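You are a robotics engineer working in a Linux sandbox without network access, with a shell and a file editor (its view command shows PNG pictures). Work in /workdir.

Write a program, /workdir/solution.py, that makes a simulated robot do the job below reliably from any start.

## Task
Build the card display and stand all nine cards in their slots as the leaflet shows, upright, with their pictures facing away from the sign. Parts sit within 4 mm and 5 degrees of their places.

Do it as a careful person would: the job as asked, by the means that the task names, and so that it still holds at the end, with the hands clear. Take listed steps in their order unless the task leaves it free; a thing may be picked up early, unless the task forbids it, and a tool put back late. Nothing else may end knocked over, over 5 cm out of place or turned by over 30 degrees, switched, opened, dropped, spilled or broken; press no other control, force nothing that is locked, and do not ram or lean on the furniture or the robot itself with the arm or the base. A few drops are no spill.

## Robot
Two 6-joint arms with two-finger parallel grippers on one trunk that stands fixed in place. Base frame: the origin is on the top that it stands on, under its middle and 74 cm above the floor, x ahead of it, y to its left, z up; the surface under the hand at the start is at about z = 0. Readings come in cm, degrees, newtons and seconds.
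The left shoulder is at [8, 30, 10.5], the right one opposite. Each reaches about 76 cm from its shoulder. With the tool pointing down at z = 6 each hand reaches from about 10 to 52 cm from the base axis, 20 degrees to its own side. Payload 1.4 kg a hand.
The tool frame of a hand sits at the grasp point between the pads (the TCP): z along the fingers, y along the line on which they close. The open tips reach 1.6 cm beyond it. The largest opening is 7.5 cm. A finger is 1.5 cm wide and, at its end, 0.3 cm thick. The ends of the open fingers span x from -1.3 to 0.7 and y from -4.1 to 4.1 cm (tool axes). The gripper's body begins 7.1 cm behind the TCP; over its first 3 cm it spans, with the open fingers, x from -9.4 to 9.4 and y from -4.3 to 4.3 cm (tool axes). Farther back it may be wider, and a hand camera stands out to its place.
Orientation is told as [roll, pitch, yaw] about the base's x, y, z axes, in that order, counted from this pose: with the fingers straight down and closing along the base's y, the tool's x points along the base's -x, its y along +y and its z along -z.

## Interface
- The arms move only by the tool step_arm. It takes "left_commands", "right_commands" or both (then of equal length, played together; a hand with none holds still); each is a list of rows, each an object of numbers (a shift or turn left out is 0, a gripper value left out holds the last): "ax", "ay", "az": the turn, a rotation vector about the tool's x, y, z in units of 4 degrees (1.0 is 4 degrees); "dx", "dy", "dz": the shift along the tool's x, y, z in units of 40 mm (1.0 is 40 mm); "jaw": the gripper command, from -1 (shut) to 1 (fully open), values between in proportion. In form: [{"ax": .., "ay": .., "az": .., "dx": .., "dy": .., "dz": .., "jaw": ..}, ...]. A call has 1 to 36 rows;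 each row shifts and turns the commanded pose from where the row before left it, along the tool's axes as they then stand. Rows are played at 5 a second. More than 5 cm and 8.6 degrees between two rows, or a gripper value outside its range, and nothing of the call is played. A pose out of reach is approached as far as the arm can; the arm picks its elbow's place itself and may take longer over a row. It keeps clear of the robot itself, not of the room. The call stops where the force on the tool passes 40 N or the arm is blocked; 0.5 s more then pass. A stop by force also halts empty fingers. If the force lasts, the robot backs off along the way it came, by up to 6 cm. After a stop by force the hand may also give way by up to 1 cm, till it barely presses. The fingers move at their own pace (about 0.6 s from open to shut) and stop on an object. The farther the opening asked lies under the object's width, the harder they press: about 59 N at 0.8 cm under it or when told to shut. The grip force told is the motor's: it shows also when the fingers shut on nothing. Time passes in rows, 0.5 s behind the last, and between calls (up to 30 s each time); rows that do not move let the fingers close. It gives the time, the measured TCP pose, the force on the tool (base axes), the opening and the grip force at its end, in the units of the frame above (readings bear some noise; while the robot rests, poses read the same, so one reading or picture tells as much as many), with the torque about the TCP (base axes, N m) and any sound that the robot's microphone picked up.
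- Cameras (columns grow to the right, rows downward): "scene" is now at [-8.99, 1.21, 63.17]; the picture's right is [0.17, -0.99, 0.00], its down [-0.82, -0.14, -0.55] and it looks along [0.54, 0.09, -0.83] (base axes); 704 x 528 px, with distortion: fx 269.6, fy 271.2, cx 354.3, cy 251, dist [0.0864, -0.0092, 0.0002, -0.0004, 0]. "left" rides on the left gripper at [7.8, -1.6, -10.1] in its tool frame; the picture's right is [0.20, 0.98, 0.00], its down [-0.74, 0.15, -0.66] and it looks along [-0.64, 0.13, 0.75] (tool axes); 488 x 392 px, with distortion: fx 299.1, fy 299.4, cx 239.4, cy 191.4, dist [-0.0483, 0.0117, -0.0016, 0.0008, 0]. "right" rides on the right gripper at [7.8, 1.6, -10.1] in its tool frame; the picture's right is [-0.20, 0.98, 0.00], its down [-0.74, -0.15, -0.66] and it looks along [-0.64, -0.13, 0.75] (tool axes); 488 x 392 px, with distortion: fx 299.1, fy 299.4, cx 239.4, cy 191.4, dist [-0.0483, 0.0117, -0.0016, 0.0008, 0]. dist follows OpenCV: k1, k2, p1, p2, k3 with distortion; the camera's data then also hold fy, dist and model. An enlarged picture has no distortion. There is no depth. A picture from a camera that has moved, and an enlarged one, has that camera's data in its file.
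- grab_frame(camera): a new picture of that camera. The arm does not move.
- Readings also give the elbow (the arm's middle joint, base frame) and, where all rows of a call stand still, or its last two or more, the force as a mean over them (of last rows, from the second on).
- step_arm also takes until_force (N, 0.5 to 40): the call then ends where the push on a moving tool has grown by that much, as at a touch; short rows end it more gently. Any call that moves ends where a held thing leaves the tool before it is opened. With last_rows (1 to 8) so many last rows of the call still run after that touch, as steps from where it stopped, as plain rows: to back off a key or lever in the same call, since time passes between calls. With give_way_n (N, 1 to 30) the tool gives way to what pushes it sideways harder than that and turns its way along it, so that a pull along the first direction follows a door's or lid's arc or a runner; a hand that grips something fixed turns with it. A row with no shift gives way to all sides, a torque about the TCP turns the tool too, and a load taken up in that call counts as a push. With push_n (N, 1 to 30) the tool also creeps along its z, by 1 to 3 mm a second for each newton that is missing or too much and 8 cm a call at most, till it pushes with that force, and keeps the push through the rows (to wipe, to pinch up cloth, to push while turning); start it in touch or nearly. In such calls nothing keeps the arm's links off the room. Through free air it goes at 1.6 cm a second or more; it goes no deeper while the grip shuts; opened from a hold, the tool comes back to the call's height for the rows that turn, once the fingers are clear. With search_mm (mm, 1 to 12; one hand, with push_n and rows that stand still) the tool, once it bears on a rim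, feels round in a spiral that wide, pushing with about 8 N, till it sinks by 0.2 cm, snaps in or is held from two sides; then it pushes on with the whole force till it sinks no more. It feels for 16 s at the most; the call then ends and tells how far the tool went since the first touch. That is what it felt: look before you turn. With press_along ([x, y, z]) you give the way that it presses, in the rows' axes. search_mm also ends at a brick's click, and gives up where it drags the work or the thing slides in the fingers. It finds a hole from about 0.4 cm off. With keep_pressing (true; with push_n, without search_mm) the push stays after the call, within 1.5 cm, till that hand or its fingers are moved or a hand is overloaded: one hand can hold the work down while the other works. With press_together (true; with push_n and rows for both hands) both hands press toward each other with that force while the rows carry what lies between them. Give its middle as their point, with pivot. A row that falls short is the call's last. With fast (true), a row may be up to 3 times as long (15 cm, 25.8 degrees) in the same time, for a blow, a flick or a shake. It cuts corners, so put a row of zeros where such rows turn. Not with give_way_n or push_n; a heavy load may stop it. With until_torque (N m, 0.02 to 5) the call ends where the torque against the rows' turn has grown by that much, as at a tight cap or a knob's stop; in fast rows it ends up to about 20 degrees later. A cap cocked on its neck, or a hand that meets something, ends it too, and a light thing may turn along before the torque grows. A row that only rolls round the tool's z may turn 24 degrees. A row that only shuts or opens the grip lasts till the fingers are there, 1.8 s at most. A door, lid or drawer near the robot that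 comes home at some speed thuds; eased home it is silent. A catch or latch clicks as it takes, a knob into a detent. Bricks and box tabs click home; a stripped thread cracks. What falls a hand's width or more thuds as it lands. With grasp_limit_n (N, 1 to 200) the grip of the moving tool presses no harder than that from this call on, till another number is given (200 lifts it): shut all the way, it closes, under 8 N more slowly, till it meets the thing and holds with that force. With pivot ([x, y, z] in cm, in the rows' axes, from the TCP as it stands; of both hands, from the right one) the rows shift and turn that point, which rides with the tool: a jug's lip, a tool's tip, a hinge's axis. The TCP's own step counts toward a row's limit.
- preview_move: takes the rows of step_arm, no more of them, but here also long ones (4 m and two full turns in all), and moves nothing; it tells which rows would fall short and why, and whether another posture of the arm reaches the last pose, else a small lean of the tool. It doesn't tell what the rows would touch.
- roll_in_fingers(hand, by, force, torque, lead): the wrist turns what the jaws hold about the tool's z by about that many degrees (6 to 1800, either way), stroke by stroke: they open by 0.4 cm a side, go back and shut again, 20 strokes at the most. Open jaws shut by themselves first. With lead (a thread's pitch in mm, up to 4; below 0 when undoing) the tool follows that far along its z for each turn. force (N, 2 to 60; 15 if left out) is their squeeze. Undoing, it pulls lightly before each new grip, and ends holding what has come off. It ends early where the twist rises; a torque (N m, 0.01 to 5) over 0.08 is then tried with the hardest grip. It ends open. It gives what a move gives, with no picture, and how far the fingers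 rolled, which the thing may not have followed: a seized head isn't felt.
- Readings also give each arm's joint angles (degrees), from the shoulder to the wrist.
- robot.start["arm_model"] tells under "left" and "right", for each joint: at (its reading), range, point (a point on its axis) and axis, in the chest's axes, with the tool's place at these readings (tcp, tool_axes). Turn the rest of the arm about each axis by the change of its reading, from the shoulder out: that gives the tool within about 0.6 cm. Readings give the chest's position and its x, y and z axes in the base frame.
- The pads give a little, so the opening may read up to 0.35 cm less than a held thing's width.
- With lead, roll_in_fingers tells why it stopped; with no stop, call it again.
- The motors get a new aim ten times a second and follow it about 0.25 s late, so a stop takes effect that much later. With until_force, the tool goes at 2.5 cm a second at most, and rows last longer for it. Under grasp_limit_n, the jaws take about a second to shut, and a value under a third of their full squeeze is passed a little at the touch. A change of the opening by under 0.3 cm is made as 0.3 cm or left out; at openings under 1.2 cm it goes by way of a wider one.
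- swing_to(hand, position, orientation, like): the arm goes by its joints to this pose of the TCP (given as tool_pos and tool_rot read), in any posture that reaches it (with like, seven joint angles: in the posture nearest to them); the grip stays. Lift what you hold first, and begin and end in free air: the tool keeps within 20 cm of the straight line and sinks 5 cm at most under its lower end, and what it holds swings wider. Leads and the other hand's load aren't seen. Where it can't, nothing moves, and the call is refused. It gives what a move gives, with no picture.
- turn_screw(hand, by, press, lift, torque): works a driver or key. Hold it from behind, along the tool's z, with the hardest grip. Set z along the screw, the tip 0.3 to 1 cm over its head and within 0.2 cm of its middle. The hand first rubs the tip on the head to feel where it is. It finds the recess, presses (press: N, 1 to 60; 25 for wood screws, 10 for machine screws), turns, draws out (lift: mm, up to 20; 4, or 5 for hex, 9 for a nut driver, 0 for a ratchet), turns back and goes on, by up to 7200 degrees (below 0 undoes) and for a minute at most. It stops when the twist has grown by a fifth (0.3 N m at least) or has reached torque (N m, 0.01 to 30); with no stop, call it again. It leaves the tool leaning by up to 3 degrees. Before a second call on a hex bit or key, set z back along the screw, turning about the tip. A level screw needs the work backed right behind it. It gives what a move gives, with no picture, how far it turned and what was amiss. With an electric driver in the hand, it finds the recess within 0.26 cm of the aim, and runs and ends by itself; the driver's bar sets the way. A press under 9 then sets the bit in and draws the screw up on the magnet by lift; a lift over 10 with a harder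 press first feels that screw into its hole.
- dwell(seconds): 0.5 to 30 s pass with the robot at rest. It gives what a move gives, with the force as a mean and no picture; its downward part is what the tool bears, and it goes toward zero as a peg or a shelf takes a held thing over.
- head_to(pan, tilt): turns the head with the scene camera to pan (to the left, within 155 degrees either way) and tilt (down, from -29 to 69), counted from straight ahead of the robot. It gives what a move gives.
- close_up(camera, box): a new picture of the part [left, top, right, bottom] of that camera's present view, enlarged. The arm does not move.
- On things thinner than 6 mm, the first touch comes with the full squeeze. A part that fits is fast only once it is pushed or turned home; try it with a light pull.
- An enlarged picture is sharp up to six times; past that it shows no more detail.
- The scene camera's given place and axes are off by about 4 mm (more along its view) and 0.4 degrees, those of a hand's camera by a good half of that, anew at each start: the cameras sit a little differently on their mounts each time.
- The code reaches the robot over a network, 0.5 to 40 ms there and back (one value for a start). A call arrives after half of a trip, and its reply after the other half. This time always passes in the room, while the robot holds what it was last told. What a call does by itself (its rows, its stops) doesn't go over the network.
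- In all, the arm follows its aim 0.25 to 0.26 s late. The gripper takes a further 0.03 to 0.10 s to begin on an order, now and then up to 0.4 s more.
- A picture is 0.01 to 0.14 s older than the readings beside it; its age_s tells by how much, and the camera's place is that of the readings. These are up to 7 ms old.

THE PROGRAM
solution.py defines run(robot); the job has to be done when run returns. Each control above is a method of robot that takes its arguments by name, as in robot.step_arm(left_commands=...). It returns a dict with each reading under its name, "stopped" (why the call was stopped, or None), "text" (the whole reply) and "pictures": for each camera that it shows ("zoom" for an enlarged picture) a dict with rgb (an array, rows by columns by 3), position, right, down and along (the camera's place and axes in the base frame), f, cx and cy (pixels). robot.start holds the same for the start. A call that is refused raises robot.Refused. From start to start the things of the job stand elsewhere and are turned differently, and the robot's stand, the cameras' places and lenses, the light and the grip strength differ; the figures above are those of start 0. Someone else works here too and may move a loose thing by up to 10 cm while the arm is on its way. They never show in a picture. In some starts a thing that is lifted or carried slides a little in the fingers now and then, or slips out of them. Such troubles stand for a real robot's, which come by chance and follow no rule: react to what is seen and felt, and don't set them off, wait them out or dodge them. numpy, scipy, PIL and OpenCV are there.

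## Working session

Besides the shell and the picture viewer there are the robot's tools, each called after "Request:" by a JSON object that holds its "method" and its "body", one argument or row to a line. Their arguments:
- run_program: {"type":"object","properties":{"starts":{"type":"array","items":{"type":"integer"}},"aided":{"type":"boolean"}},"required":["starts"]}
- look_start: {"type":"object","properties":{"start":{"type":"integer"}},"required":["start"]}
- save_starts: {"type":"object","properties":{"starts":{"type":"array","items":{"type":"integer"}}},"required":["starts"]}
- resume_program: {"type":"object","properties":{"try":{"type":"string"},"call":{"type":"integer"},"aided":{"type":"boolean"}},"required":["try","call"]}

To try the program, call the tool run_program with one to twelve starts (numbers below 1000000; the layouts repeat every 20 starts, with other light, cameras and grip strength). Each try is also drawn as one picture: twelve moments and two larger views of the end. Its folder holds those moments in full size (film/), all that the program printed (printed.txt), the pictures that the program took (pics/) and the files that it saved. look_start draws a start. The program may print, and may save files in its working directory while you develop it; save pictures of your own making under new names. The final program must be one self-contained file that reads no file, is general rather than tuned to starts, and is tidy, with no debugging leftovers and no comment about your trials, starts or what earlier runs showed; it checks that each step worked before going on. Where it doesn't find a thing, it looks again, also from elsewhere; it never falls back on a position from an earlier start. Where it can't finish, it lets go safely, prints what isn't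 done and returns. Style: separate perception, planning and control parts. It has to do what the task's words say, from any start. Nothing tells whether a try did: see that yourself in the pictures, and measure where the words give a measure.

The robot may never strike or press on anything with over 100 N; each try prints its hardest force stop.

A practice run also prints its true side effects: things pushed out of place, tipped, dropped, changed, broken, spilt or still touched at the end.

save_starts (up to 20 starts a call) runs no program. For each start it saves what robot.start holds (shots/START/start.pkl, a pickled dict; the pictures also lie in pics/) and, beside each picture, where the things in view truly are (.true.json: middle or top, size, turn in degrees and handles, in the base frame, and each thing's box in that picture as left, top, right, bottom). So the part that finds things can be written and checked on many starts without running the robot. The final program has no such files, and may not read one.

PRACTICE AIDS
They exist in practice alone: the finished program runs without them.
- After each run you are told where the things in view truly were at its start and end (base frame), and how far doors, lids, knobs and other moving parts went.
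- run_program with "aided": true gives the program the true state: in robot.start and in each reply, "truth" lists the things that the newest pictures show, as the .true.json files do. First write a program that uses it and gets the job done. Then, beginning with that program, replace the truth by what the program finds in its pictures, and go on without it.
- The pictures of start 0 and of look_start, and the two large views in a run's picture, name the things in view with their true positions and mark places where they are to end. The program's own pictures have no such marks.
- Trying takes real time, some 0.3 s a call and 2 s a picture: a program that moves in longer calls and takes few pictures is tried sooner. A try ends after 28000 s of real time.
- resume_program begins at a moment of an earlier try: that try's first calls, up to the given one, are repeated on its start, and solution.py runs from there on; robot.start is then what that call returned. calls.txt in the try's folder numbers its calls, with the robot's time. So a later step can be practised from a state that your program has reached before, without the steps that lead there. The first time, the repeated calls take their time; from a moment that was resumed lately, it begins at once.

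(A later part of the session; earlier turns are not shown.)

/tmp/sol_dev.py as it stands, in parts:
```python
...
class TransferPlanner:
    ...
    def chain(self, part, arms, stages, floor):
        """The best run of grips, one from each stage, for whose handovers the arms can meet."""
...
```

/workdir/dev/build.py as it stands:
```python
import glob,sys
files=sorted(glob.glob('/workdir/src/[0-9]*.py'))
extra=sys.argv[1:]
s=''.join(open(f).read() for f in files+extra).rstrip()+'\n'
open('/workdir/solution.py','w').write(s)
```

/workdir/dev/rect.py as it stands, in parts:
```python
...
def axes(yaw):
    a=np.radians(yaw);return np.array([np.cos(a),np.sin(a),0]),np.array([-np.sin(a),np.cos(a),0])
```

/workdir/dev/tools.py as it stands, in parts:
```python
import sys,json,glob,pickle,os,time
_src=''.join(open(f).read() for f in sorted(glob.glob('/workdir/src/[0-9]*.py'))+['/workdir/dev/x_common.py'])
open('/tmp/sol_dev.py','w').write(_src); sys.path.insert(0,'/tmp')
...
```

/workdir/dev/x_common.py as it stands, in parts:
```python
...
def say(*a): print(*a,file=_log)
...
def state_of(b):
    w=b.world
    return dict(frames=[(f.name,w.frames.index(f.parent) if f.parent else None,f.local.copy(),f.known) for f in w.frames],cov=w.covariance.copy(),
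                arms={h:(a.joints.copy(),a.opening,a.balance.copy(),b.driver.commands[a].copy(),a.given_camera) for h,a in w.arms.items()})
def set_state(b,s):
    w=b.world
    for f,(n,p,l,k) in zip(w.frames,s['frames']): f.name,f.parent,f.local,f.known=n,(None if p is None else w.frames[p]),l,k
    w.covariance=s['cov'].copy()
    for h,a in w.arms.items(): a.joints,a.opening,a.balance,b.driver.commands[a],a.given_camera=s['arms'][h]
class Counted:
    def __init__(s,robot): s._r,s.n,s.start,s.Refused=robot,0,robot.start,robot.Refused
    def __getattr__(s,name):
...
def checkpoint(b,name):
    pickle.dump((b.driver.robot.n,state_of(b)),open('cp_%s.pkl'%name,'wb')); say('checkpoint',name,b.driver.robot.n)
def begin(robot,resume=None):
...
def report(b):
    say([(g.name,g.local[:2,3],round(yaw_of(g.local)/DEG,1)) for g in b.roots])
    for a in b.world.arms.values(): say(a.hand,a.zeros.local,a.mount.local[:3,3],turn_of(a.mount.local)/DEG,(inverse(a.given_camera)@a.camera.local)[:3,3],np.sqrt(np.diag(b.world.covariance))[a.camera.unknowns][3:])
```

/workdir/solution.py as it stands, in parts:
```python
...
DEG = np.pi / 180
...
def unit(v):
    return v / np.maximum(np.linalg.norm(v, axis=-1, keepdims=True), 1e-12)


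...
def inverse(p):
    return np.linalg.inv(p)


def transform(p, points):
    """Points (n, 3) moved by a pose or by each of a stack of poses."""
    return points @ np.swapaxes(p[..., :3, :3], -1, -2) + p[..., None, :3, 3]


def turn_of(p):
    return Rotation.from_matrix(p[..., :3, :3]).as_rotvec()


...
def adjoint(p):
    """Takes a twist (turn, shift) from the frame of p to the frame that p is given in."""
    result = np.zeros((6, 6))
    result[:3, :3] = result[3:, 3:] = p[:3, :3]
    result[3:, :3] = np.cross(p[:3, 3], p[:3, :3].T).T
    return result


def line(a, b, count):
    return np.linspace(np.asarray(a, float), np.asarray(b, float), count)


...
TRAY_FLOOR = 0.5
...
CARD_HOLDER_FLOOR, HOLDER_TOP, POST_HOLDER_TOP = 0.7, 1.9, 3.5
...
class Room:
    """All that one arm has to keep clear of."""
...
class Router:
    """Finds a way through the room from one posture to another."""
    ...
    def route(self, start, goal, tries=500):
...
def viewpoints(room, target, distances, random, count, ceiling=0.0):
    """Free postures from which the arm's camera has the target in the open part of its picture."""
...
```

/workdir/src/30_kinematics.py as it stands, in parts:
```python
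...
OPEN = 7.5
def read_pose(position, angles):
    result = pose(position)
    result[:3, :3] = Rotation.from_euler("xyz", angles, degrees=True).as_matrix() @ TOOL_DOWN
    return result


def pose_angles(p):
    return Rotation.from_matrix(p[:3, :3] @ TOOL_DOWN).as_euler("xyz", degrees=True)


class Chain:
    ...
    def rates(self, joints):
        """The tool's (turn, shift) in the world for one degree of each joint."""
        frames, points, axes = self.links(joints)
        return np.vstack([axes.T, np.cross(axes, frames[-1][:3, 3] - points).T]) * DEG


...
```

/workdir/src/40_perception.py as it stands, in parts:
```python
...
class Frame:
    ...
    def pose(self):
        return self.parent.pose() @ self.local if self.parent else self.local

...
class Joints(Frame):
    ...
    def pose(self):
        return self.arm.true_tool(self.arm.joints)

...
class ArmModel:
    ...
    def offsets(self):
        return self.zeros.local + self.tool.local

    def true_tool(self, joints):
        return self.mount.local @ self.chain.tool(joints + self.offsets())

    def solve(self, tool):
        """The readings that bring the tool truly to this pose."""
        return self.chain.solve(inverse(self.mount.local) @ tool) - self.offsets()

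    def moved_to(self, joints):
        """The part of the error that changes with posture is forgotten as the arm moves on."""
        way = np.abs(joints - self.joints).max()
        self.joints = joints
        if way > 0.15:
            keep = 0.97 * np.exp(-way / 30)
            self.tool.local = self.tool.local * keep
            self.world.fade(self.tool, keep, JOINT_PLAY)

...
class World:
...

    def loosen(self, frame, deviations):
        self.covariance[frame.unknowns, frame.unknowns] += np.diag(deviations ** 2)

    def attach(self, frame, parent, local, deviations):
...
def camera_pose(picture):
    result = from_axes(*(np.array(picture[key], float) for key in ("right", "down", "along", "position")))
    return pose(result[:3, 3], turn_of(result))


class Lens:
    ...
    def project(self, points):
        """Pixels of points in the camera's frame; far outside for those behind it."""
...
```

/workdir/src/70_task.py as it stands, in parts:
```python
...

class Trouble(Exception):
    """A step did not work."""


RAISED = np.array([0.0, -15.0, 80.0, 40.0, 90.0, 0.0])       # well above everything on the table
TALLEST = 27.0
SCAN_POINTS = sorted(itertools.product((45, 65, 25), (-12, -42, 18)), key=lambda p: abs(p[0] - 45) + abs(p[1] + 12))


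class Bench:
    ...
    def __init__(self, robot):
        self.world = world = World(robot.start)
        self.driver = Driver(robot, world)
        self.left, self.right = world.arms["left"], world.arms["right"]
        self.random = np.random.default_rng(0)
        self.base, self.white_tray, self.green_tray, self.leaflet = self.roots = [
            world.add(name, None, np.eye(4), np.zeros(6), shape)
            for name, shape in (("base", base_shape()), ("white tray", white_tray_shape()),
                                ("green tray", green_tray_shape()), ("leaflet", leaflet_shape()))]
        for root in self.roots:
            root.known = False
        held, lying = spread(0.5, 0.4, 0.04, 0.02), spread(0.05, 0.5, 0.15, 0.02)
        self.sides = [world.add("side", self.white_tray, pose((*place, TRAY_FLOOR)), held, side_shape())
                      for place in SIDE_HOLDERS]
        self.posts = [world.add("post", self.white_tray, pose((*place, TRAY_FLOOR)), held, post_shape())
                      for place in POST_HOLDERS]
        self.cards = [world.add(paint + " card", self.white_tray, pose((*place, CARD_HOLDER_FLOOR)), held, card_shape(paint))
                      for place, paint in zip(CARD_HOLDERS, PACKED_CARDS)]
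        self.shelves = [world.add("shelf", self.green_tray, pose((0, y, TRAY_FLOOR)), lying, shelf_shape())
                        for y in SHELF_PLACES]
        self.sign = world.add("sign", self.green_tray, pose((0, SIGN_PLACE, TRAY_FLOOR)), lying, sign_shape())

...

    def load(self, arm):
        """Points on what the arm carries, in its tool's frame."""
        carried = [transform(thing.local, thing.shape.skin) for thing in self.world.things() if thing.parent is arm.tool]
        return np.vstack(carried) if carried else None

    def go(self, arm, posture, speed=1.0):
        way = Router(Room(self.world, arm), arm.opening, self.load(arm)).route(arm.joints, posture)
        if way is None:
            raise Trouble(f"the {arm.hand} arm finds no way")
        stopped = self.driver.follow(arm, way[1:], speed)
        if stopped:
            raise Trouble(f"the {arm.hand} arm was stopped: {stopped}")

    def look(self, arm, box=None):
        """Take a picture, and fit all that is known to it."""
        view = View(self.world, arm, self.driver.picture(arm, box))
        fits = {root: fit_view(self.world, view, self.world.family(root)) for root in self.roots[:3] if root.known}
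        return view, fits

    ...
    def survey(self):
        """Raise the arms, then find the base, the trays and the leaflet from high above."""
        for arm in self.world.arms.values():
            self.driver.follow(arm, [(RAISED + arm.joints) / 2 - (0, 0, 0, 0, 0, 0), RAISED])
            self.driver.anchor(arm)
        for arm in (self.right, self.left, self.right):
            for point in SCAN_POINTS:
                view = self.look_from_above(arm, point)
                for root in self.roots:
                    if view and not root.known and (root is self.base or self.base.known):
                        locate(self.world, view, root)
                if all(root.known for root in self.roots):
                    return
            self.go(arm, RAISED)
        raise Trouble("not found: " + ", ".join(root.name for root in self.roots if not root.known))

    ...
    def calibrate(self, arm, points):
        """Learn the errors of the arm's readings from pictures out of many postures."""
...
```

View /workdir/view/a.png

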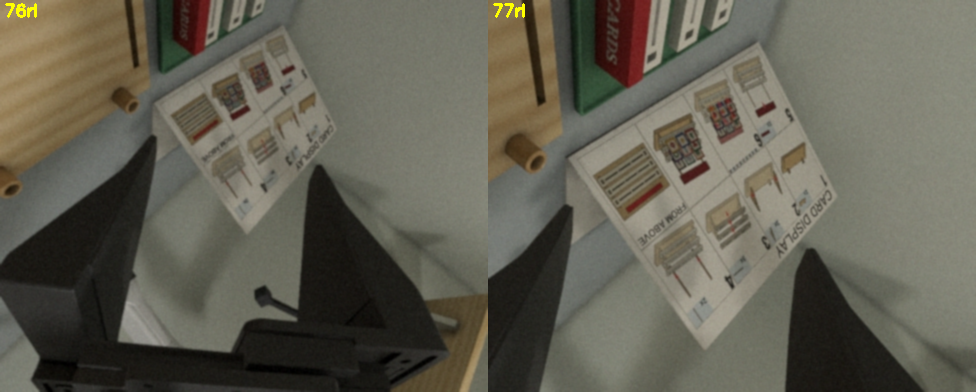

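```bash
cd /workdir; python3 - <<'E'
import re
p='src/30_kinematics.py'; s=open(p).read()
s=s.replace('''        return np.vstack([axes.T, np.cross(axes, frames[-1][:3, 3] - points).T]) * DEG
''','''        shifts = np.cross(axes, frames[-1][..., None, :3, 3] - points)
        return np.swapaxes(np.concatenate([axes, shifts], -1), -1, -2) * DEG
''')
open(p,'w').write(s)

p='src/40_perception.py'; s=open(p).read()
s=s.replace('''    def loosen(self, frame, deviations):
        self.covariance[frame.unknowns, frame.unknowns] += np.diag(deviations ** 2)
''','''    def loosen(self, frame, deviations, about=np.eye(4)):
        """Allow for a motion that was not seen, along and about the axes of a pose within the frame."""
        modes = adjoint(about) * deviations
        self.covariance[frame.unknowns, frame.unknowns] += modes @ modes.T
''')
s=s.replace('''    def moved_to(self, joints):
''','''    def held(self):
        return next((frame for frame in self.world.frames if frame.shape and frame.parent is self.tool), None)

    def load(self):
        """Points on what the arm carries, in its tool's frame."""
        part = self.held()
        return transform(part.local, part.shape.skin) if part else None

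    def moved_to(self, joints):
''')
open(p,'w').write(s)
E
cat > src/60_control.py <<'E'


# ======================================================================================
# Control
# ======================================================================================

STIFFNESS = np.array([80, 80, 80, 10, 10, 10]) * DEG           # N m for each degree that a joint is held back
STICTION = np.array([0.3, 0.7, 0.45, 0.5, 0.45, 0.42])         # how far a command leads when a joint breaks away
JOINT_LAG = np.array([0.155, 0.5, 0.33, 0.22, 0.235, 0.21])    # how far friction holds a moving joint back
JOINT_SCATTER = np.array([0.1, 0.2, 0.15, 0.17, 0.17, 0.17])   # how exactly a joint can be set
JOINT_SETS = np.array(list(itertools.product((0, 1), repeat=6)), bool)
ROW_SHIFT, ROW_TURN, MOST_ROWS = 4.0, 4 * DEG, 36
NO_WRENCH = np.zeros(6)


class Sag:
    """Learns how far an arm's joints come to rest from their commands, friction aside."""

    def __init__(self):
        self.samples, self.weights = np.zeros((0, 3, 6)), np.zeros((0, 6))

    def kinship(self, postures):
        squares = np.sum((postures[..., None, :] - self.samples[:, 0]) ** 2, -1)
        return 0.1 * np.exp(-squares / 10000) + 0.01 * np.exp(-squares / 200)

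    def note(self, posture, miss, moved):
        self.samples = np.concatenate([self.samples[-150:], [[posture, miss, np.where(moved, 0.2, 3.0) ** 2]]])
        postures, misses, variances = self.samples.transpose(1, 0, 2)
        kinship = self.kinship(postures)
        self.weights = np.transpose([np.linalg.solve(kinship + np.diag(variance), miss)
                                     for variance, miss in zip(variances.T, misses.T)])

    def at(self, postures):
        return self.kinship(postures) @ self.weights


class Driver:
    """Sends the arms through postures, and keeps the world's model up with the readings."""

    def __init__(self, robot, world):
        self.robot, self.world = robot, world
        self.commands = {arm: arm.joints for arm in world.arms.values()}
        self.sags = {arm: Sag() for arm in world.arms.values()}

    def note(self, reply):
        for hand, arm in self.world.arms.items():
            arm.moved_to(arm.chain.solve(read_pose(reply[hand + "_tool_pos"], reply[hand + "_tool_rot"])))
            arm.opening = max(reply[hand + "_width"], 0.0)
        return reply

    def picture(self, arm, box=None):
        if box is None:
            picture = self.robot.grab_frame(camera=arm.hand)["pictures"][arm.hand]
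        else:
            picture = self.robot.close_up(camera=arm.hand, box=box)["pictures"]["zoom"]
        arm.moved_to(arm.chain.solve(camera_pose(picture) @ inverse(arm.given_camera)))
        return picture

    def lead(self, arm, postures, wrench=NO_WRENCH):
        """How far commands have to lead for the tool to bear its load, and to press with this torque and force."""
        wrench, part = np.broadcast_to(wrench, np.shape(postures)), arm.held()
        if part:
            lever = arm.chain.tool(postures)[..., :3, :3] @ transform(part.local, part.shape.middle[None])[0] / 100
            wrench = wrench + part.shape.weight * np.concatenate([np.cross(lever, Z), 0 * lever + Z], -1)
        torques = np.einsum("...ij,...i->...j", arm.chain.rates(postures), wrench * [1, 1, 1, 0.01, 0.01, 0.01]) / DEG
        return self.sags[arm].at(postures) + torques / STIFFNESS

    def wrench(self, arm):
        """The torque and force that the tool presses with, by how far the joints are held back."""
        torques = (self.commands[arm] - arm.joints - self.lead(arm, arm.joints)) * STIFFNESS
        return np.linalg.solve(arm.chain.rates(arm.joints).T / DEG, torques) * [1, 1, 1, 100, 100, 100]

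    def play(self, arm, commands, opening=None, **options):
        """One row for each of these joint commands, or more where a step is too long for a row."""
        path = [self.commands[arm]]
        for command in commands:
            step = inverse(arm.chain.tool(path[-1])) @ arm.chain.tool(command)
            length = max(np.linalg.norm(step[:3, 3]) / 4.6, np.linalg.norm(turn_of(step)) / (8.2 * DEG))
            path += list(line(path[-1], command, 2 if length < 1 else 3 + int(length))[1:])
        for first in range(0, len(path) - 1, MOST_ROWS):
            some = np.array(path[first:first + MOST_ROWS + 1])
            tools = arm.chain.tool(some)
            steps = inverse(tools[:-1]) @ tools[1:]
            rows = [dict(zip(("dx", "dy", "dz", "ax", "ay", "az"), map(float, row)))
                    for row in np.c_[steps[:, :3, 3] / ROW_SHIFT, turn_of(steps) / ROW_TURN]]
            if opening is not None:
                rows[0]["jaw"] = float(np.clip(2 * opening / OPEN - 1, -1, 1))
            reply = self.note(self.robot.step_arm(**{arm.hand + "_commands": rows}, **options))
            self.commands[arm] = arm.joints if reply["stopped"] else some[-1]
            if reply["stopped"]:
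                raise Stopped(f"the {arm.hand} arm was stopped: {reply['stopped']}")

    def anchor(self, arm):
        """In free air: name the pose outright, so that the rows that follow start from a known command."""
        tool = arm.chain.tool(arm.joints)
        self.commands[arm] = arm.joints
        self.note(self.robot.swing_to(hand=arm.hand, position=tool[:3, 3].tolist(),
                                      orientation=pose_angles(tool).tolist()))

    def set_fingers(self, arm, opening, **options):
        self.play(arm, [self.commands[arm]], opening, **options)

    def glide(self, arm, postures, wrench=NO_WRENCH, opening=None):
        """Through postures that lie close together, one a row, leading each joint by its friction."""
        postures = np.asarray(postures)
        heading = np.clip(np.diff(np.vstack([arm.joints, postures]), axis=0) / 0.08, -1, 1)
        self.play(arm, postures + self.lead(arm, postures, wrench) + JOINT_LAG * heading, opening)

    def follow(self, arm, way, speed=1.0, opening=None):
        """Through free air along straight joint moves, slowing down at each corner."""
        postures = [arm.joints]
        for corner in way:
            start = postures[-1]
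            tools = arm.chain.tool(line(start, corner, 21))
            steps = inverse(tools[:-1]) @ tools[1:]
            pace = max(np.linalg.norm(steps[:, :3, 3], axis=1).max() / 3.0,
                       np.linalg.norm(turn_of(steps), axis=1).max() / (5.3 * DEG))
            share = np.linspace(0, 1, 3 + int(20 * pace / speed))[1:, None]
            postures += list(start + (corner - start) * share * share * (3 - 2 * share))
        postures, last_leg = np.array(postures[1:] + postures[-1:]), postures[-1] - start
        commands = postures + self.lead(arm, postures)
        commands[-2:] += JOINT_LAG * np.clip(last_leg, -1, 1)
        self.play(arm, commands, opening)
        miss = postures[-1] - arm.joints
        if np.abs(miss).max() < 2.0:
            self.sags[arm].note(arm.joints, self.sags[arm].at(arm.joints) + miss, np.abs(last_leg) > 2.0)

    def settle(self, arm, tool, frame, tolerances, tries=10):
        """Nudge the joints until a frame that rides with the tool is as near its goal as the tolerances ask."""
        goal, habit = arm.solve(tool), np.zeros(6)
        to_frame = adjoint(inverse(pose(-tool[:3, 3]) @ frame))
        rates = to_frame @ pose_rates(arm, goal) / tolerances[:, None]
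        for _ in range(tries):
            miss = rates @ (goal - arm.joints)
            if miss @ miss < 1:
                return True
            steps = [np.linalg.solve((rates * chosen).T @ (rates * chosen) + np.eye(6), (rates * chosen).T @ miss)
                     for chosen in JOINT_SETS[1:]]
            costs = [np.sum((miss - rates @ step) ** 2) + 0.5 * np.sum((rates * chosen * JOINT_SCATTER) ** 2)
                     for step, chosen in zip(steps, JOINT_SETS[1:])]
            step, chosen = steps[np.argmin(costs)], JOINT_SETS[1 + np.argmin(costs)]
            target = arm.joints + step
            rest = target + self.lead(arm, target) + habit
            self.play(arm, [rest + 1.3 * STICTION * np.sign(step) * chosen, rest, rest])
            habit += 0.3 * np.clip(target - arm.joints, -0.6, 0.6)
        return False


def pose_rates(arm, joints):
    return arm.chain.rates(joints + arm.offsets())
E
python3 - <<'E'
p='/workdir/src/60_control.py'; s=open(p).read()
s=s.replace("pose_rates(arm, goal)","arm.chain.rates(goal + arm.offsets())")
s=s[:s.index("\n\ndef pose_rates")]
s=s.replace('''class Sag:''','''class Trouble(Exception):
    """A step did not work."""


class Stopped(Trouble):
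    """The robot ended a move early."""


class Sag:''')
open(p,'w').write(s)
p='/workdir/src/70_task.py'; s=open(p).read()
s=s.replace('''class Trouble(Exception):
    """A step did not work."""


''','')
a=s.index("    def load(self, arm):"); b=s.index("    def look(self, arm, box=None):")
s=s[:a]+'''    def go(self, arm, posture, speed=1.0):
        way = Router(Room(self.world, arm), arm.opening, arm.load()).route(arm.joints, posture)
        if way is None:
            raise Trouble(f"the {arm.hand} arm finds no way")
        self.driver.follow(arm, way[1:], speed)

'''+s[b:]
s=s.replace("[(RAISED + arm.joints) / 2 - (0, 0, 0, 0, 0, 0), RAISED]","[RAISED]")
s=s.replace('''        self.shelves = [''','''        for parts, depth in ((self.sides, HOLDER_TOP - TRAY_FLOOR), (self.posts, POST_HOLDER_TOP - TRAY_FLOOR),
                             (self.cards, HOLDER_TOP - CARD_HOLDER_FLOOR)):
            for part in parts:
                part.depth = depth
        self.shelves = [''')
open(p,'w').write(s)
p='/workdir/dev/x_common.py'; s=open(p).read()
s=s.replace("f.local.copy(),f.known) for f in w.frames],cov=w.covariance.copy(),","f.local.copy(),f.known) for f in w.frames],cov=w.covariance.copy(),depths=[f.depth for f in w.frames],sags={h:(b.driver.sags[a].samples,b.driver.sags[a].weights) for h,a in w.arms.items()},")
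s=s.replace("    w.covariance=s['cov'].copy()\n","""    w.covariance=s['cov'].copy()
    for f,d in zip(w.frames,s.get('depths',[])): f.depth=d
    for h,v in s.get('sags',{}).items(): g=b.driver.sags[w.arms[h]]; g.samples,g.weights=v
""")
open(p,'w').write(s)
E
cat > dev/x_survey.py <<'E'


def run(robot):
    b=begin(robot); b.survey(); report(b)
    at=lambda f,*p:transform(f.pose(),np.array([p or (0,0,0)],float))[0]
    b.calibrate(b.right,[at(f) for f in (b.base,b.green_tray,b.base,b.white_tray,b.base,b.green_tray,b.base,b.base)]); b.go(b.right,RAISED)
    b.calibrate(b.left,[at(f) for f in (b.base,b.base,b.white_tray,b.base,b.green_tray,b.white_tray,b.base,b.base)])
    report(b)
    arm=b.left; point=at(b.leaflet,0,5,9)
    o=viewpoints(Room(b.world,arm),point,(35,70),b.random,200)
    if len(o):
        back=unit((arm.true_tool(o)@arm.camera.local)[:,:3,3]-point)
        b.go(arm,o[np.argmax(back@unit(b.leaflet.pose()[:3,:3]@np.array([0,-1,.7])))])
        u,v=arm.lens.project(transform(inverse(arm.camera.pose()),point[None]))[0]
        w,h=244/2,196/2; u=np.clip(u,w,488-w); v=np.clip(v,h,392-h)
        b.look(arm,[int(u-w),int(v-h),int(u+w),int(v+h)])
    b.go(b.left,RAISED); checkpoint(b,'cal')
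    for a in (b.left,b.right):
        g=b.driver.sags[a]; say(a.hand,'sag sd',g.samples[:,1].std(0),'res',(g.samples[:,1]-g.at(g.samples[:,0])).std(0))
    say('cpu',time.process_time())
E
cd dev; python3 build.py x_common.py x_survey.py; python3 -c "import ast;ast.parse(open('../solution.py').read())"
```

```text
(no output)
```

Request:
{"method": "run_program", "body": {
  "starts": [0,1,2,3,4,5,6,7,8,9]
}}

```text
start 0: the program ran to its end; ended at 150 s after 54 calls; force stops 0; side effects: none; picture: runs/022_start0/film.png
truly, at the start (base frame, cm): display base middle [45.8, -7.0, 2.5], turned -123.0 degrees; stepped side middle [22.7, 22.2, 6.2], turned 135.0 degrees; sign post middle [10.5, 9.3, 10.5], turned 135.0 degrees; stepped side middle [19.9, 25.1, 6.2], turned 135.0 degrees; sign post middle [10.7, 15.6, 10.5], turned 135.0 degrees; display sign middle [61.2, -25.2, 2.8], turned -127.0 degrees; card shelf middle [76.5, -36.7, 1.3], turned -127.0 degrees; red tree card middle [24.9, 15.1, 5.0], turned 135.0 degrees; blue star card middle [29.3, 7.0, 5.0], turned 135.0 degrees; yellow bauble card middle [17.3, 7.4, 5.0], turned 135.0 degrees; card shelf middle [71.3, -32.8, 1.3], turned -127.0 degrees; green heart card middle [36.9, 14.7, 5.0], turned 135.0 degrees; pink snowman card middle [28.8, 18.9, 5.0], turned 135.0 degrees; purple wreath card middle [33.1, 10.8, 5.0], turned 135.0 degrees; card shelf middle [66.0, -28.8, 1.3], turned -127.0 degrees; orange gift card middle [25.5, 3.2, 5.0], turned 135.0 degrees
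truly, at the end (base frame, cm): display base middle [45.8, -7.0, 2.5], turned -123.0 degrees; stepped side middle [22.7, 22.2, 6.2], turned 135.0 degrees; sign post middle [10.5, 9.3, 10.5], turned 135.0 degrees; stepped side middle [19.9, 25.1, 6.2], turned 135.0 degrees; sign post middle [10.7, 15.6, 10.5], turned 135.0 degrees; display sign middle [61.2, -25.2, 2.8], turned -127.0 degrees; card shelf middle [76.5, -36.7, 1.3], turned -127.0 degrees; red tree card middle [24.9, 15.1, 5.0], turned 135.0 degrees; blue star card middle [29.3, 7.0, 5.0], turned 135.0 degrees; yellow bauble card middle [17.3, 7.4, 5.0], turned 135.0 degrees; card shelf middle [71.3, -32.8, 1.3], turned -127.0 degrees; green heart card middle [36.9, 14.7, 5.0], turned 135.0 degrees; pink snowman card middle [28.8, 18.9, 5.0], turned 135.0 degrees; purple wreath card middle [33.1, 10.8, 5.0], turned 135.0 degrees; card shelf middle [66.0, -28.8, 1.3], turned -127.0 degrees; orange gift card middle [25.5, 3.2, 5.0], turned 135.0 degrees

start 1: the program ran to its end; ended at 152 s after 50 calls; force stops 0; side effects: none; picture: runs/022_start1/film.png
truly, at the start (base frame, cm): display base middle [43.4, -8.4, 2.5], turned 133.0 degrees; stepped side middle [22.6, 22.3, 6.2], turned 135.0 degrees; sign post middle [10.3, 9.4, 10.5], turned 135.0 degrees; stepped side middle [19.7, 25.1, 6.2], turned 135.0 degrees; sign post middle [10.5, 15.6, 10.5], turned 135.0 degrees; display sign middle [61.3, -20.8, 2.8], turned -138.0 degrees; card shelf middle [74.3, -35.0, 1.3], turned -138.0 degrees; red tree card middle [24.7, 15.1, 5.0], turned 135.0 degrees; blue star card middle [29.1, 7.0, 5.0], turned 135.0 degrees; yellow bauble card middle [17.1, 7.5, 5.0],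 turned 135.0 degrees; card shelf middle [69.8, -30.1, 1.3], turned -138.0 degrees; green heart card middle [36.7, 14.6, 5.0], turned 135.0 degrees; pink snowman card middle [28.6, 18.9, 5.0], turned 135.0 degrees; purple wreath card middle [32.9, 10.8, 5.0], turned 135.0 degrees; card shelf middle [65.4, -25.2, 1.3], turned -138.0 degrees; orange gift card middle [25.2, 3.2, 5.0], turned 135.0 degrees
truly, at the end (base frame, cm): display base middle [43.4, -8.4, 2.5], turned 133.0 degrees; stepped side middle [22.6, 22.3, 6.2], turned 135.0 degrees; sign post middle [10.3, 9.4, 10.5], turned 135.0 degrees; stepped side middle [19.7, 25.1, 6.2], turned 135.0 degrees; sign post middle [10.5, 15.6, 10.5], turned 135.0 degrees; display sign middle [61.3, -20.8, 2.8], turned -138.0 degrees; card shelf middle [74.3, -35.0, 1.3], turned -138.0 degrees; red tree card middle [24.7, 15.1, 5.0], turned 135.0 degrees; blue star card middle [29.1, 7.0, 5.0], turned 135.0 degrees; yellow bauble card middle [17.1, 7.5, 5.0], turned 135.0 degrees; card shelf middle [69.8, -30.1, 1.3], turned -138.0 degrees; green heart card middle [36.7, 14.6, 5.0], turned 135.0 degrees; pink snowman card middle [28.6, 18.9, 5.0], turned 135.0 degrees; purple wreath card middle [32.9, 10.8, 5.0], turned 135.0 degrees; card shelf middle [65.4, -25.2, 1.3], turned -138.0 degrees; orange gift card middle [25.2, 3.2, 5.0], turned 135.0 degrees

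start 2: the program ran to its end; ended at 158 s after 50 calls; force stops 0; side effects: none; picture: runs/022_start2/film.png
truly, at the start (base frame, cm): display base middle [42.0, -10.4, 2.5], turned 139.0 degrees; stepped side middle [22.6, 22.3, 6.2], turned 135.0 degrees; sign post middle [10.3, 9.4, 10.5], turned 135.0 degrees; stepped side middle [19.7, 25.1, 6.2], turned 135.0 degrees; sign post middle [10.5, 15.6, 10.5], turned 135.0 degrees; display sign middle [61.3, -21.2, 2.8], turned -140.0 degrees; card shelf middle [73.7, -35.9, 1.3], turned -140.0 degrees; red tree card middle [24.7, 15.1, 5.0], turned 135.0 degrees; blue star card middle [29.1, 7.0, 5.0], turned 135.0 degrees; yellow bauble card middle [17.1, 7.5, 5.0], turned 135.0 degrees; card shelf middle [69.4, -30.8, 1.3], turned -140.0 degrees; green heart card middle [36.7, 14.6, 5.0], turned 135.0 degrees; pink snowman card middle [28.6, 18.9, 5.0], turned 135.0 degrees; purple wreath card middle [32.9, 10.8, 5.0], turned 135.0 degrees; card shelf middle [65.2, -25.8, 1.3], turned -140.0 degrees; orange gift card middle [25.2, 3.2, 5.0], turned 135.0 degrees
truly, at the end (base frame, cm): display base middle [42.0, -10.4, 2.5], turned 139.0 degrees; stepped side middle [22.6, 22.3, 6.2], turned 135.0 degrees; sign post middle [10.3, 9.4, 10.5], turned 135.0 degrees; stepped side middle [19.7, 25.1, 6.2], turned 135.0 degrees; sign post middle [10.5, 15.6, 10.5], turned 135.0 degrees; display sign middle [61.3, -21.2, 2.8], turned -140.0 degrees; card shelf middle [73.7, -35.9, 1.3], turned -140.0 degrees; red tree card middle [24.7, 15.1, 5.0], turned 135.0 degrees; blue star card middle [29.1, 7.0, 5.0], turned 135.0 degrees; yellow bauble card middle [17.1, 7.5, 5.0],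 turned 135.0 degrees; card shelf middle [69.4, -30.8, 1.3], turned -140.0 degrees; green heart card middle [36.7, 14.6, 5.0], turned 135.0 degrees; pink snowman card middle [28.6, 18.9, 5.0], turned 135.0 degrees; purple wreath card middle [32.9, 10.8, 5.0], turned 135.0 degrees; card shelf middle [65.2, -25.8, 1.3], turned -140.0 degrees; orange gift card middle [25.2, 3.2, 5.0], turned 135.0 degrees

start 3: the program ran to its end; ended at 145 s after 50 calls; force stops 0; side effects: none; picture: runs/022_start3/film.png
truly, at the start (base frame, cm): display base middle [43.7, -9.5, 2.5], turned 136.0 degrees; stepped side middle [22.2, 22.7, 6.2], turned 141.0 degrees; sign post middle [11.3, 8.7, 10.5], turned 141.0 degrees; stepped side middle [19.1, 25.3, 6.2], turned 141.0 degrees; sign post middle [10.9, 14.9, 10.5], turned 141.0 degrees; display sign middle [59.2, -23.2, 2.8], turned -131.0 degrees; card shelf middle [73.7, -35.9, 1.3], turned -131.0 degrees; red tree card middle [25.1, 15.9, 5.0], turned 141.0 degrees; blue star card middle [30.2, 8.2, 5.0], turned 141.0 degrees; yellow bauble card middle [18.3, 7.5, 5.0], turned 141.0 degrees; card shelf middle [68.7, -31.6, 1.3], turned -131.0 degrees; green heart card middle [37.1, 16.6, 5.0], turned 141.0 degrees; pink snowman card middle [28.5, 20.1, 5.0], turned 141.0 degrees; purple wreath card middle [33.7, 12.4, 5.0], turned 141.0 degrees; card shelf middle [63.7, -27.2, 1.3], turned -131.0 degrees; orange gift card middle [26.8, 4.0, 5.0], turned 141.0 degrees
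truly, at the end (base frame, cm): display base middle [43.7, -9.5, 2.5], turned 136.0 degrees; stepped side middle [22.2, 22.7, 6.2], turned 141.0 degrees; sign post middle [11.3, 8.7, 10.5], turned 141.0 degrees; stepped side middle [19.1, 25.3, 6.2], turned 141.0 degrees; sign post middle [10.9, 14.9, 10.5], turned 141.0 degrees; display sign middle [59.2, -23.2, 2.8], turned -131.0 degrees; card shelf middle [73.7, -35.9, 1.3], turned -131.0 degrees; red tree card middle [25.1, 15.9, 5.0], turned 141.0 degrees; blue star card middle [30.2, 8.2, 5.0], turned 141.0 degrees; yellow bauble card middle [18.3, 7.5, 5.0], turned 141.0 degrees; card shelf middle [68.7, -31.6, 1.3], turned -131.0 degrees; green heart card middle [37.1, 16.6, 5.0], turned 141.0 degrees; pink snowman card middle [28.5, 20.1, 5.0], turned 141.0 degrees; purple wreath card middle [33.7, 12.4, 5.0], turned 141.0 degrees; card shelf middle [63.7, -27.2, 1.3], turned -131.0 degrees; orange gift card middle [26.8, 4.0, 5.0], turned 141.0 degrees

start 4: the program ran to its end; ended at 159 s after 55 calls; force stops 0; side effects: none; picture: runs/022_start4/film.png
truly, at the start (base frame, cm): display base middle [45.9, -8.6, 2.5], turned 25.0 degrees; stepped side middle [22.6, 22.3, 6.2], turned 135.0 degrees; sign post middle [10.3, 9.4, 10.5], turned 135.0 degrees; stepped side middle [19.7, 25.1, 6.2], turned 135.0 degrees; sign post middle [10.5, 15.6, 10.5], turned 135.0 degrees; display sign middle [60.7, -23.0, 2.8], turned -138.0 degrees; card shelf middle [73.5, -37.3, 1.3], turned -138.0 degrees; red tree card middle [24.7, 15.1, 5.0], turned 135.0 degrees; blue star card middle [29.1, 7.0, 5.0], turned 135.0 degrees; yellow bauble card middle [17.1, 7.5, 5.0], turned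 135.0 degrees; card shelf middle [69.1, -32.3, 1.3], turned -138.0 degrees; green heart card middle [36.7, 14.6, 5.0], turned 135.0 degrees; pink snowman card middle [28.6, 18.9, 5.0], turned 135.0 degrees; purple wreath card middle [32.9, 10.8, 5.0], turned 135.0 degrees; card shelf middle [64.7, -27.4, 1.3], turned -138.0 degrees; orange gift card middle [25.2, 3.2, 5.0], turned 135.0 degrees
truly, at the end (base frame, cm): display base middle [45.9, -8.6, 2.5], turned 25.0 degrees; stepped side middle [22.6, 22.3, 6.2], turned 135.0 degrees; sign post middle [10.3, 9.4, 10.5], turned 135.0 degrees; stepped side middle [19.7, 25.1, 6.2], turned 135.0 degrees; sign post middle [10.5, 15.6, 10.5], turned 135.0 degrees; display sign middle [60.7, -23.0, 2.8], turned -138.0 degrees; card shelf middle [73.5, -37.3, 1.3], turned -138.0 degrees; red tree card middle [24.7, 15.1, 5.0], turned 135.0 degrees; blue star card middle [29.1, 7.0, 5.0], turned 135.0 degrees; yellow bauble card middle [17.1, 7.5, 5.0], turned 135.0 degrees; card shelf middle [69.1, -32.3, 1.3], turned -138.0 degrees; green heart card middle [36.7, 14.6, 5.0], turned 135.0 degrees; pink snowman card middle [28.6, 18.9, 5.0], turned 135.0 degrees; purple wreath card middle [32.9, 10.8, 5.0], turned 135.0 degrees; card shelf middle [64.7, -27.4, 1.3], turned -138.0 degrees; orange gift card middle [25.2, 3.2, 5.0], turned 135.0 degrees

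start 5: the program ran to its end; ended at 165 s after 53 calls; force stops 0; side effects: none; picture: runs/022_start5/film.png
truly, at the start (base frame, cm): display base middle [43.1, -9.2, 2.5], turned 136.0 degrees; stepped side middle [22.6, 22.3, 6.2], turned 135.0 degrees; sign post middle [10.3, 9.4, 10.5], turned 135.0 degrees; stepped side middle [19.7, 25.1, 6.2], turned 135.0 degrees; sign post middle [10.5, 15.6, 10.5], turned 135.0 degrees; display sign middle [59.7, -22.3, 2.8], turned -138.0 degrees; card shelf middle [72.5, -36.6, 1.3], turned -138.0 degrees; red tree card middle [24.7, 15.1, 5.0], turned 135.0 degrees; blue star card middle [29.1, 7.0, 5.0], turned 135.0 degrees; yellow bauble card middle [17.1, 7.5, 5.0], turned 135.0 degrees; card shelf middle [68.1, -31.7, 1.3], turned -138.0 degrees; green heart card middle [36.7, 14.6, 5.0], turned 135.0 degrees; pink snowman card middle [28.6, 18.9, 5.0], turned 135.0 degrees; purple wreath card middle [32.9, 10.8, 5.0], turned 135.0 degrees; card shelf middle [63.7, -26.7, 1.3], turned -138.0 degrees; orange gift card middle [25.2, 3.2, 5.0], turned 135.0 degrees
truly, at the end (base frame, cm): display base middle [43.1, -9.2, 2.5], turned 136.0 degrees; stepped side middle [22.6, 22.3, 6.2], turned 135.0 degrees; sign post middle [10.3, 9.4, 10.5], turned 135.0 degrees; stepped side middle [19.7, 25.1, 6.2], turned 135.0 degrees; sign post middle [10.5, 15.6, 10.5], turned 135.0 degrees; display sign middle [59.7, -22.3, 2.8], turned -138.0 degrees; card shelf middle [72.5, -36.6, 1.3], turned -138.0 degrees; red tree card middle [24.7, 15.1, 5.0], turned 135.0 degrees; blue star card middle [29.1, 7.0, 5.0], turned 135.0 degrees; yellow bauble card middle [17.1, 7.5, 5.0], turned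 135.0 degrees; card shelf middle [68.1, -31.7, 1.3], turned -138.0 degrees; green heart card middle [36.7, 14.6, 5.0], turned 135.0 degrees; pink snowman card middle [28.6, 18.9, 5.0], turned 135.0 degrees; purple wreath card middle [32.9, 10.8, 5.0], turned 135.0 degrees; card shelf middle [63.7, -26.7, 1.3], turned -138.0 degrees; orange gift card middle [25.2, 3.2, 5.0], turned 135.0 degrees

start 6: the program ran to its end; ended at 179 s after 57 calls; force stops 0; side effects: none; picture: runs/022_start6/film.png
truly, at the start (base frame, cm): display base middle [46.1, -7.5, 2.5], turned 125.0 degrees; stepped side middle [22.6, 22.3, 6.2], turned 135.0 degrees; sign post middle [10.3, 9.4, 10.5], turned 135.0 degrees; stepped side middle [19.7, 25.1, 6.2], turned 135.0 degrees; sign post middle [10.5, 15.6, 10.5], turned 135.0 degrees; display sign middle [62.5, -23.4, 2.8], turned -142.0 degrees; card shelf middle [74.4, -38.5, 1.3], turned -142.0 degrees; red tree card middle [24.7, 15.1, 5.0], turned 135.0 degrees; blue star card middle [29.1, 7.0, 5.0], turned 135.0 degrees; yellow bauble card middle [17.1, 7.5, 5.0], turned 135.0 degrees; card shelf middle [70.3, -33.3, 1.3], turned -142.0 degrees; green heart card middle [36.7, 14.6, 5.0], turned 135.0 degrees; pink snowman card middle [28.6, 18.9, 5.0], turned 135.0 degrees; purple wreath card middle [32.9, 10.8, 5.0], turned 135.0 degrees; card shelf middle [66.2, -28.1, 1.3], turned -142.0 degrees; orange gift card middle [25.2, 3.2, 5.0], turned 135.0 degrees
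truly, at the end (base frame, cm): display base middle [46.1, -7.5, 2.5], turned 125.0 degrees; stepped side middle [22.6, 22.3, 6.2], turned 135.0 degrees; sign post middle [10.3, 9.4, 10.5], turned 135.0 degrees; stepped side middle [19.7, 25.1, 6.2], turned 135.0 degrees; sign post middle [10.5, 15.6, 10.5], turned 135.0 degrees; display sign middle [62.5, -23.4, 2.8], turned -142.0 degrees; card shelf middle [74.4, -38.5, 1.3], turned -142.0 degrees; red tree card middle [24.7, 15.1, 5.0], turned 135.0 degrees; blue star card middle [29.1, 7.0, 5.0], turned 135.0 degrees; yellow bauble card middle [17.1, 7.5, 5.0], turned 135.0 degrees; card shelf middle [70.3, -33.3, 1.3], turned -142.0 degrees; green heart card middle [36.7, 14.6, 5.0], turned 135.0 degrees; pink snowman card middle [28.6, 18.9, 5.0], turned 135.0 degrees; purple wreath card middle [32.9, 10.8, 5.0], turned 135.0 degrees; card shelf middle [66.2, -28.1, 1.3], turned -142.0 degrees; orange gift card middle [25.2, 3.2, 5.0], turned 135.0 degrees

start 7: the program ran to its end; ended at 169 s after 57 calls; force stops 0; side effects: none; picture: runs/022_start7/film.png
truly, at the start (base frame, cm): display base middle [45.6, -6.1, 2.5], turned 59.0 degrees; stepped side middle [22.6, 22.3, 6.2], turned 135.0 degrees; sign post middle [10.3, 9.4, 10.5], turned 135.0 degrees; stepped side middle [19.7, 25.1, 6.2], turned 135.0 degrees; sign post middle [10.5, 15.6, 10.5], turned 135.0 degrees; display sign middle [61.1, -24.7, 2.8], turned -136.0 degrees; card shelf middle [74.5, -38.5, 1.3], turned -136.0 degrees; red tree card middle [24.7, 15.1, 5.0], turned 135.0 degrees; blue star card middle [29.1, 7.0, 5.0], turned 135.0 degrees; yellow bauble card middle [17.1, 7.5, 5.0], turned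 135.0 degrees; card shelf middle [69.9, -33.7, 1.3], turned -136.0 degrees; green heart card middle [36.7, 14.6, 5.0], turned 135.0 degrees; pink snowman card middle [28.6, 18.9, 5.0], turned 135.0 degrees; purple wreath card middle [32.9, 10.8, 5.0], turned 135.0 degrees; card shelf middle [65.3, -29.0, 1.3], turned -136.0 degrees; orange gift card middle [25.2, 3.2, 5.0], turned 135.0 degrees
truly, at the end (base frame, cm): display base middle [45.6, -6.1, 2.5], turned 59.0 degrees; stepped side middle [22.6, 22.3, 6.2], turned 135.0 degrees; sign post middle [10.3, 9.4, 10.5], turned 135.0 degrees; stepped side middle [19.7, 25.1, 6.2], turned 135.0 degrees; sign post middle [10.5, 15.6, 10.5], turned 135.0 degrees; display sign middle [61.1, -24.7, 2.8], turned -136.0 degrees; card shelf middle [74.5, -38.5, 1.3], turned -136.0 degrees; red tree card middle [24.7, 15.1, 5.0], turned 135.0 degrees; blue star card middle [29.1, 7.0, 5.0], turned 135.0 degrees; yellow bauble card middle [17.1, 7.5, 5.0], turned 135.0 degrees; card shelf middle [69.9, -33.7, 1.3], turned -136.0 degrees; green heart card middle [36.7, 14.6, 5.0], turned 135.0 degrees; pink snowman card middle [28.6, 18.9, 5.0], turned 135.0 degrees; purple wreath card middle [32.9, 10.8, 5.0], turned 135.0 degrees; card shelf middle [65.3, -29.0, 1.3], turned -136.0 degrees; orange gift card middle [25.2, 3.2, 5.0], turned 135.0 degrees

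start 8: the program ran to its end; ended at 179 s after 58 calls; force stops 0; side effects: none; picture: runs/022_start8/film.png
truly, at the start (base frame, cm): display base middle [43.1, -10.7, 2.5], turned 129.0 degrees; stepped side middle [22.6, 22.3, 6.2], turned 135.0 degrees; sign post middle [10.3, 9.4, 10.5], turned 135.0 degrees; stepped side middle [19.7, 25.1, 6.2], turned 135.0 degrees; sign post middle [10.5, 15.6, 10.5], turned 135.0 degrees; display sign middle [58.7, -24.0, 2.8], turned -135.0 degrees; card shelf middle [72.3, -37.5, 1.3], turned -135.0 degrees; red tree card middle [24.7, 15.1, 5.0], turned 135.0 degrees; blue star card middle [29.1, 7.0, 5.0], turned 135.0 degrees; yellow bauble card middle [17.1, 7.5, 5.0], turned 135.0 degrees; card shelf middle [67.7, -32.9, 1.3], turned -135.0 degrees; green heart card middle [36.7, 14.6, 5.0], turned 135.0 degrees; pink snowman card middle [28.6, 18.9, 5.0], turned 135.0 degrees; purple wreath card middle [32.9, 10.8, 5.0], turned 135.0 degrees; card shelf middle [63.0, -28.2, 1.3], turned -135.0 degrees; orange gift card middle [25.2, 3.2, 5.0], turned 135.0 degrees
truly, at the end (base frame, cm): display base middle [43.1, -10.7, 2.5], turned 129.0 degrees; stepped side middle [22.6, 22.3, 6.2], turned 135.0 degrees; sign post middle [10.3, 9.4, 10.5], turned 135.0 degrees; stepped side middle [19.7, 25.1, 6.2], turned 135.0 degrees; sign post middle [10.5, 15.6, 10.5], turned 135.0 degrees; display sign middle [58.7, -24.0, 2.8], turned -135.0 degrees; card shelf middle [72.3, -37.5, 1.3], turned -135.0 degrees; red tree card middle [24.7, 15.1, 5.0], turned 135.0 degrees; blue star card middle [29.1, 7.0, 5.0], turned 135.0 degrees; yellow bauble card middle [17.1, 7.5, 5.0],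 turned 135.0 degrees; card shelf middle [67.7, -32.9, 1.3], turned -135.0 degrees; green heart card middle [36.7, 14.6, 5.0], turned 135.0 degrees; pink snowman card middle [28.6, 18.9, 5.0], turned 135.0 degrees; purple wreath card middle [32.9, 10.8, 5.0], turned 135.0 degrees; card shelf middle [63.0, -28.2, 1.3], turned -135.0 degrees; orange gift card middle [25.2, 3.2, 5.0], turned 135.0 degrees

start 9: the program ran to its end; ended at 164 s after 56 calls; force stops 0; side effects: none; picture: runs/022_start9/film.png
truly, at the start (base frame, cm): display base middle [46.9, -6.6, 2.5], turned 58.0 degrees; stepped side middle [23.1, 22.0, 6.2], turned 138.0 degrees; sign post middle [11.5, 8.5, 10.5], turned 138.0 degrees; stepped side middle [20.2, 24.7, 6.2], turned 138.0 degrees; sign post middle [11.5, 14.7, 10.5], turned 138.0 degrees; display sign middle [62.1, -22.3, 2.8], turned -143.0 degrees; card shelf middle [73.7, -37.6, 1.3], turned -143.0 degrees; red tree card middle [25.7, 14.9, 5.0], turned 138.0 degrees; blue star card middle [30.4, 7.0, 5.0], turned 138.0 degrees; yellow bauble card middle [18.4, 6.9, 5.0], turned 138.0 degrees; card shelf middle [69.7, -32.3, 1.3], turned -143.0 degrees; green heart card middle [37.6, 15.1, 5.0], turned 138.0 degrees; pink snowman card middle [29.3, 19.0, 5.0], turned 138.0 degrees; purple wreath card middle [34.0, 11.1, 5.0], turned 138.0 degrees; card shelf middle [65.7, -27.1, 1.3], turned -143.0 degrees; orange gift card middle [26.8, 3.0, 5.0], turned 138.0 degrees
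truly, at the end (base frame, cm): display base middle [46.9, -6.6, 2.5], turned 58.0 degrees; stepped side middle [23.1, 22.0, 6.2], turned 138.0 degrees; sign post middle [11.5, 8.5, 10.5], turned 138.0 degrees; stepped side middle [20.2, 24.7, 6.2], turned 138.0 degrees; sign post middle [11.5, 14.7, 10.5], turned 138.0 degrees; display sign middle [62.1, -22.3, 2.8], turned -143.0 degrees; card shelf middle [73.7, -37.6, 1.3], turned -143.0 degrees; red tree card middle [25.7, 14.9, 5.0], turned 138.0 degrees; blue star card middle [30.4, 7.0, 5.0], turned 138.0 degrees; yellow bauble card middle [18.4, 6.9, 5.0], turned 138.0 degrees; card shelf middle [69.7, -32.3, 1.3], turned -143.0 degrees; green heart card middle [37.6, 15.1, 5.0], turned 138.0 degrees; pink snowman card middle [29.3, 19.0, 5.0], turned 138.0 degrees; purple wreath card middle [34.0, 11.1, 5.0], turned 138.0 degrees; card shelf middle [65.7, -27.1, 1.3], turned -143.0 degrees; orange gift card middle [26.8, 3.0, 5.0], turned 138.0 degrees
```

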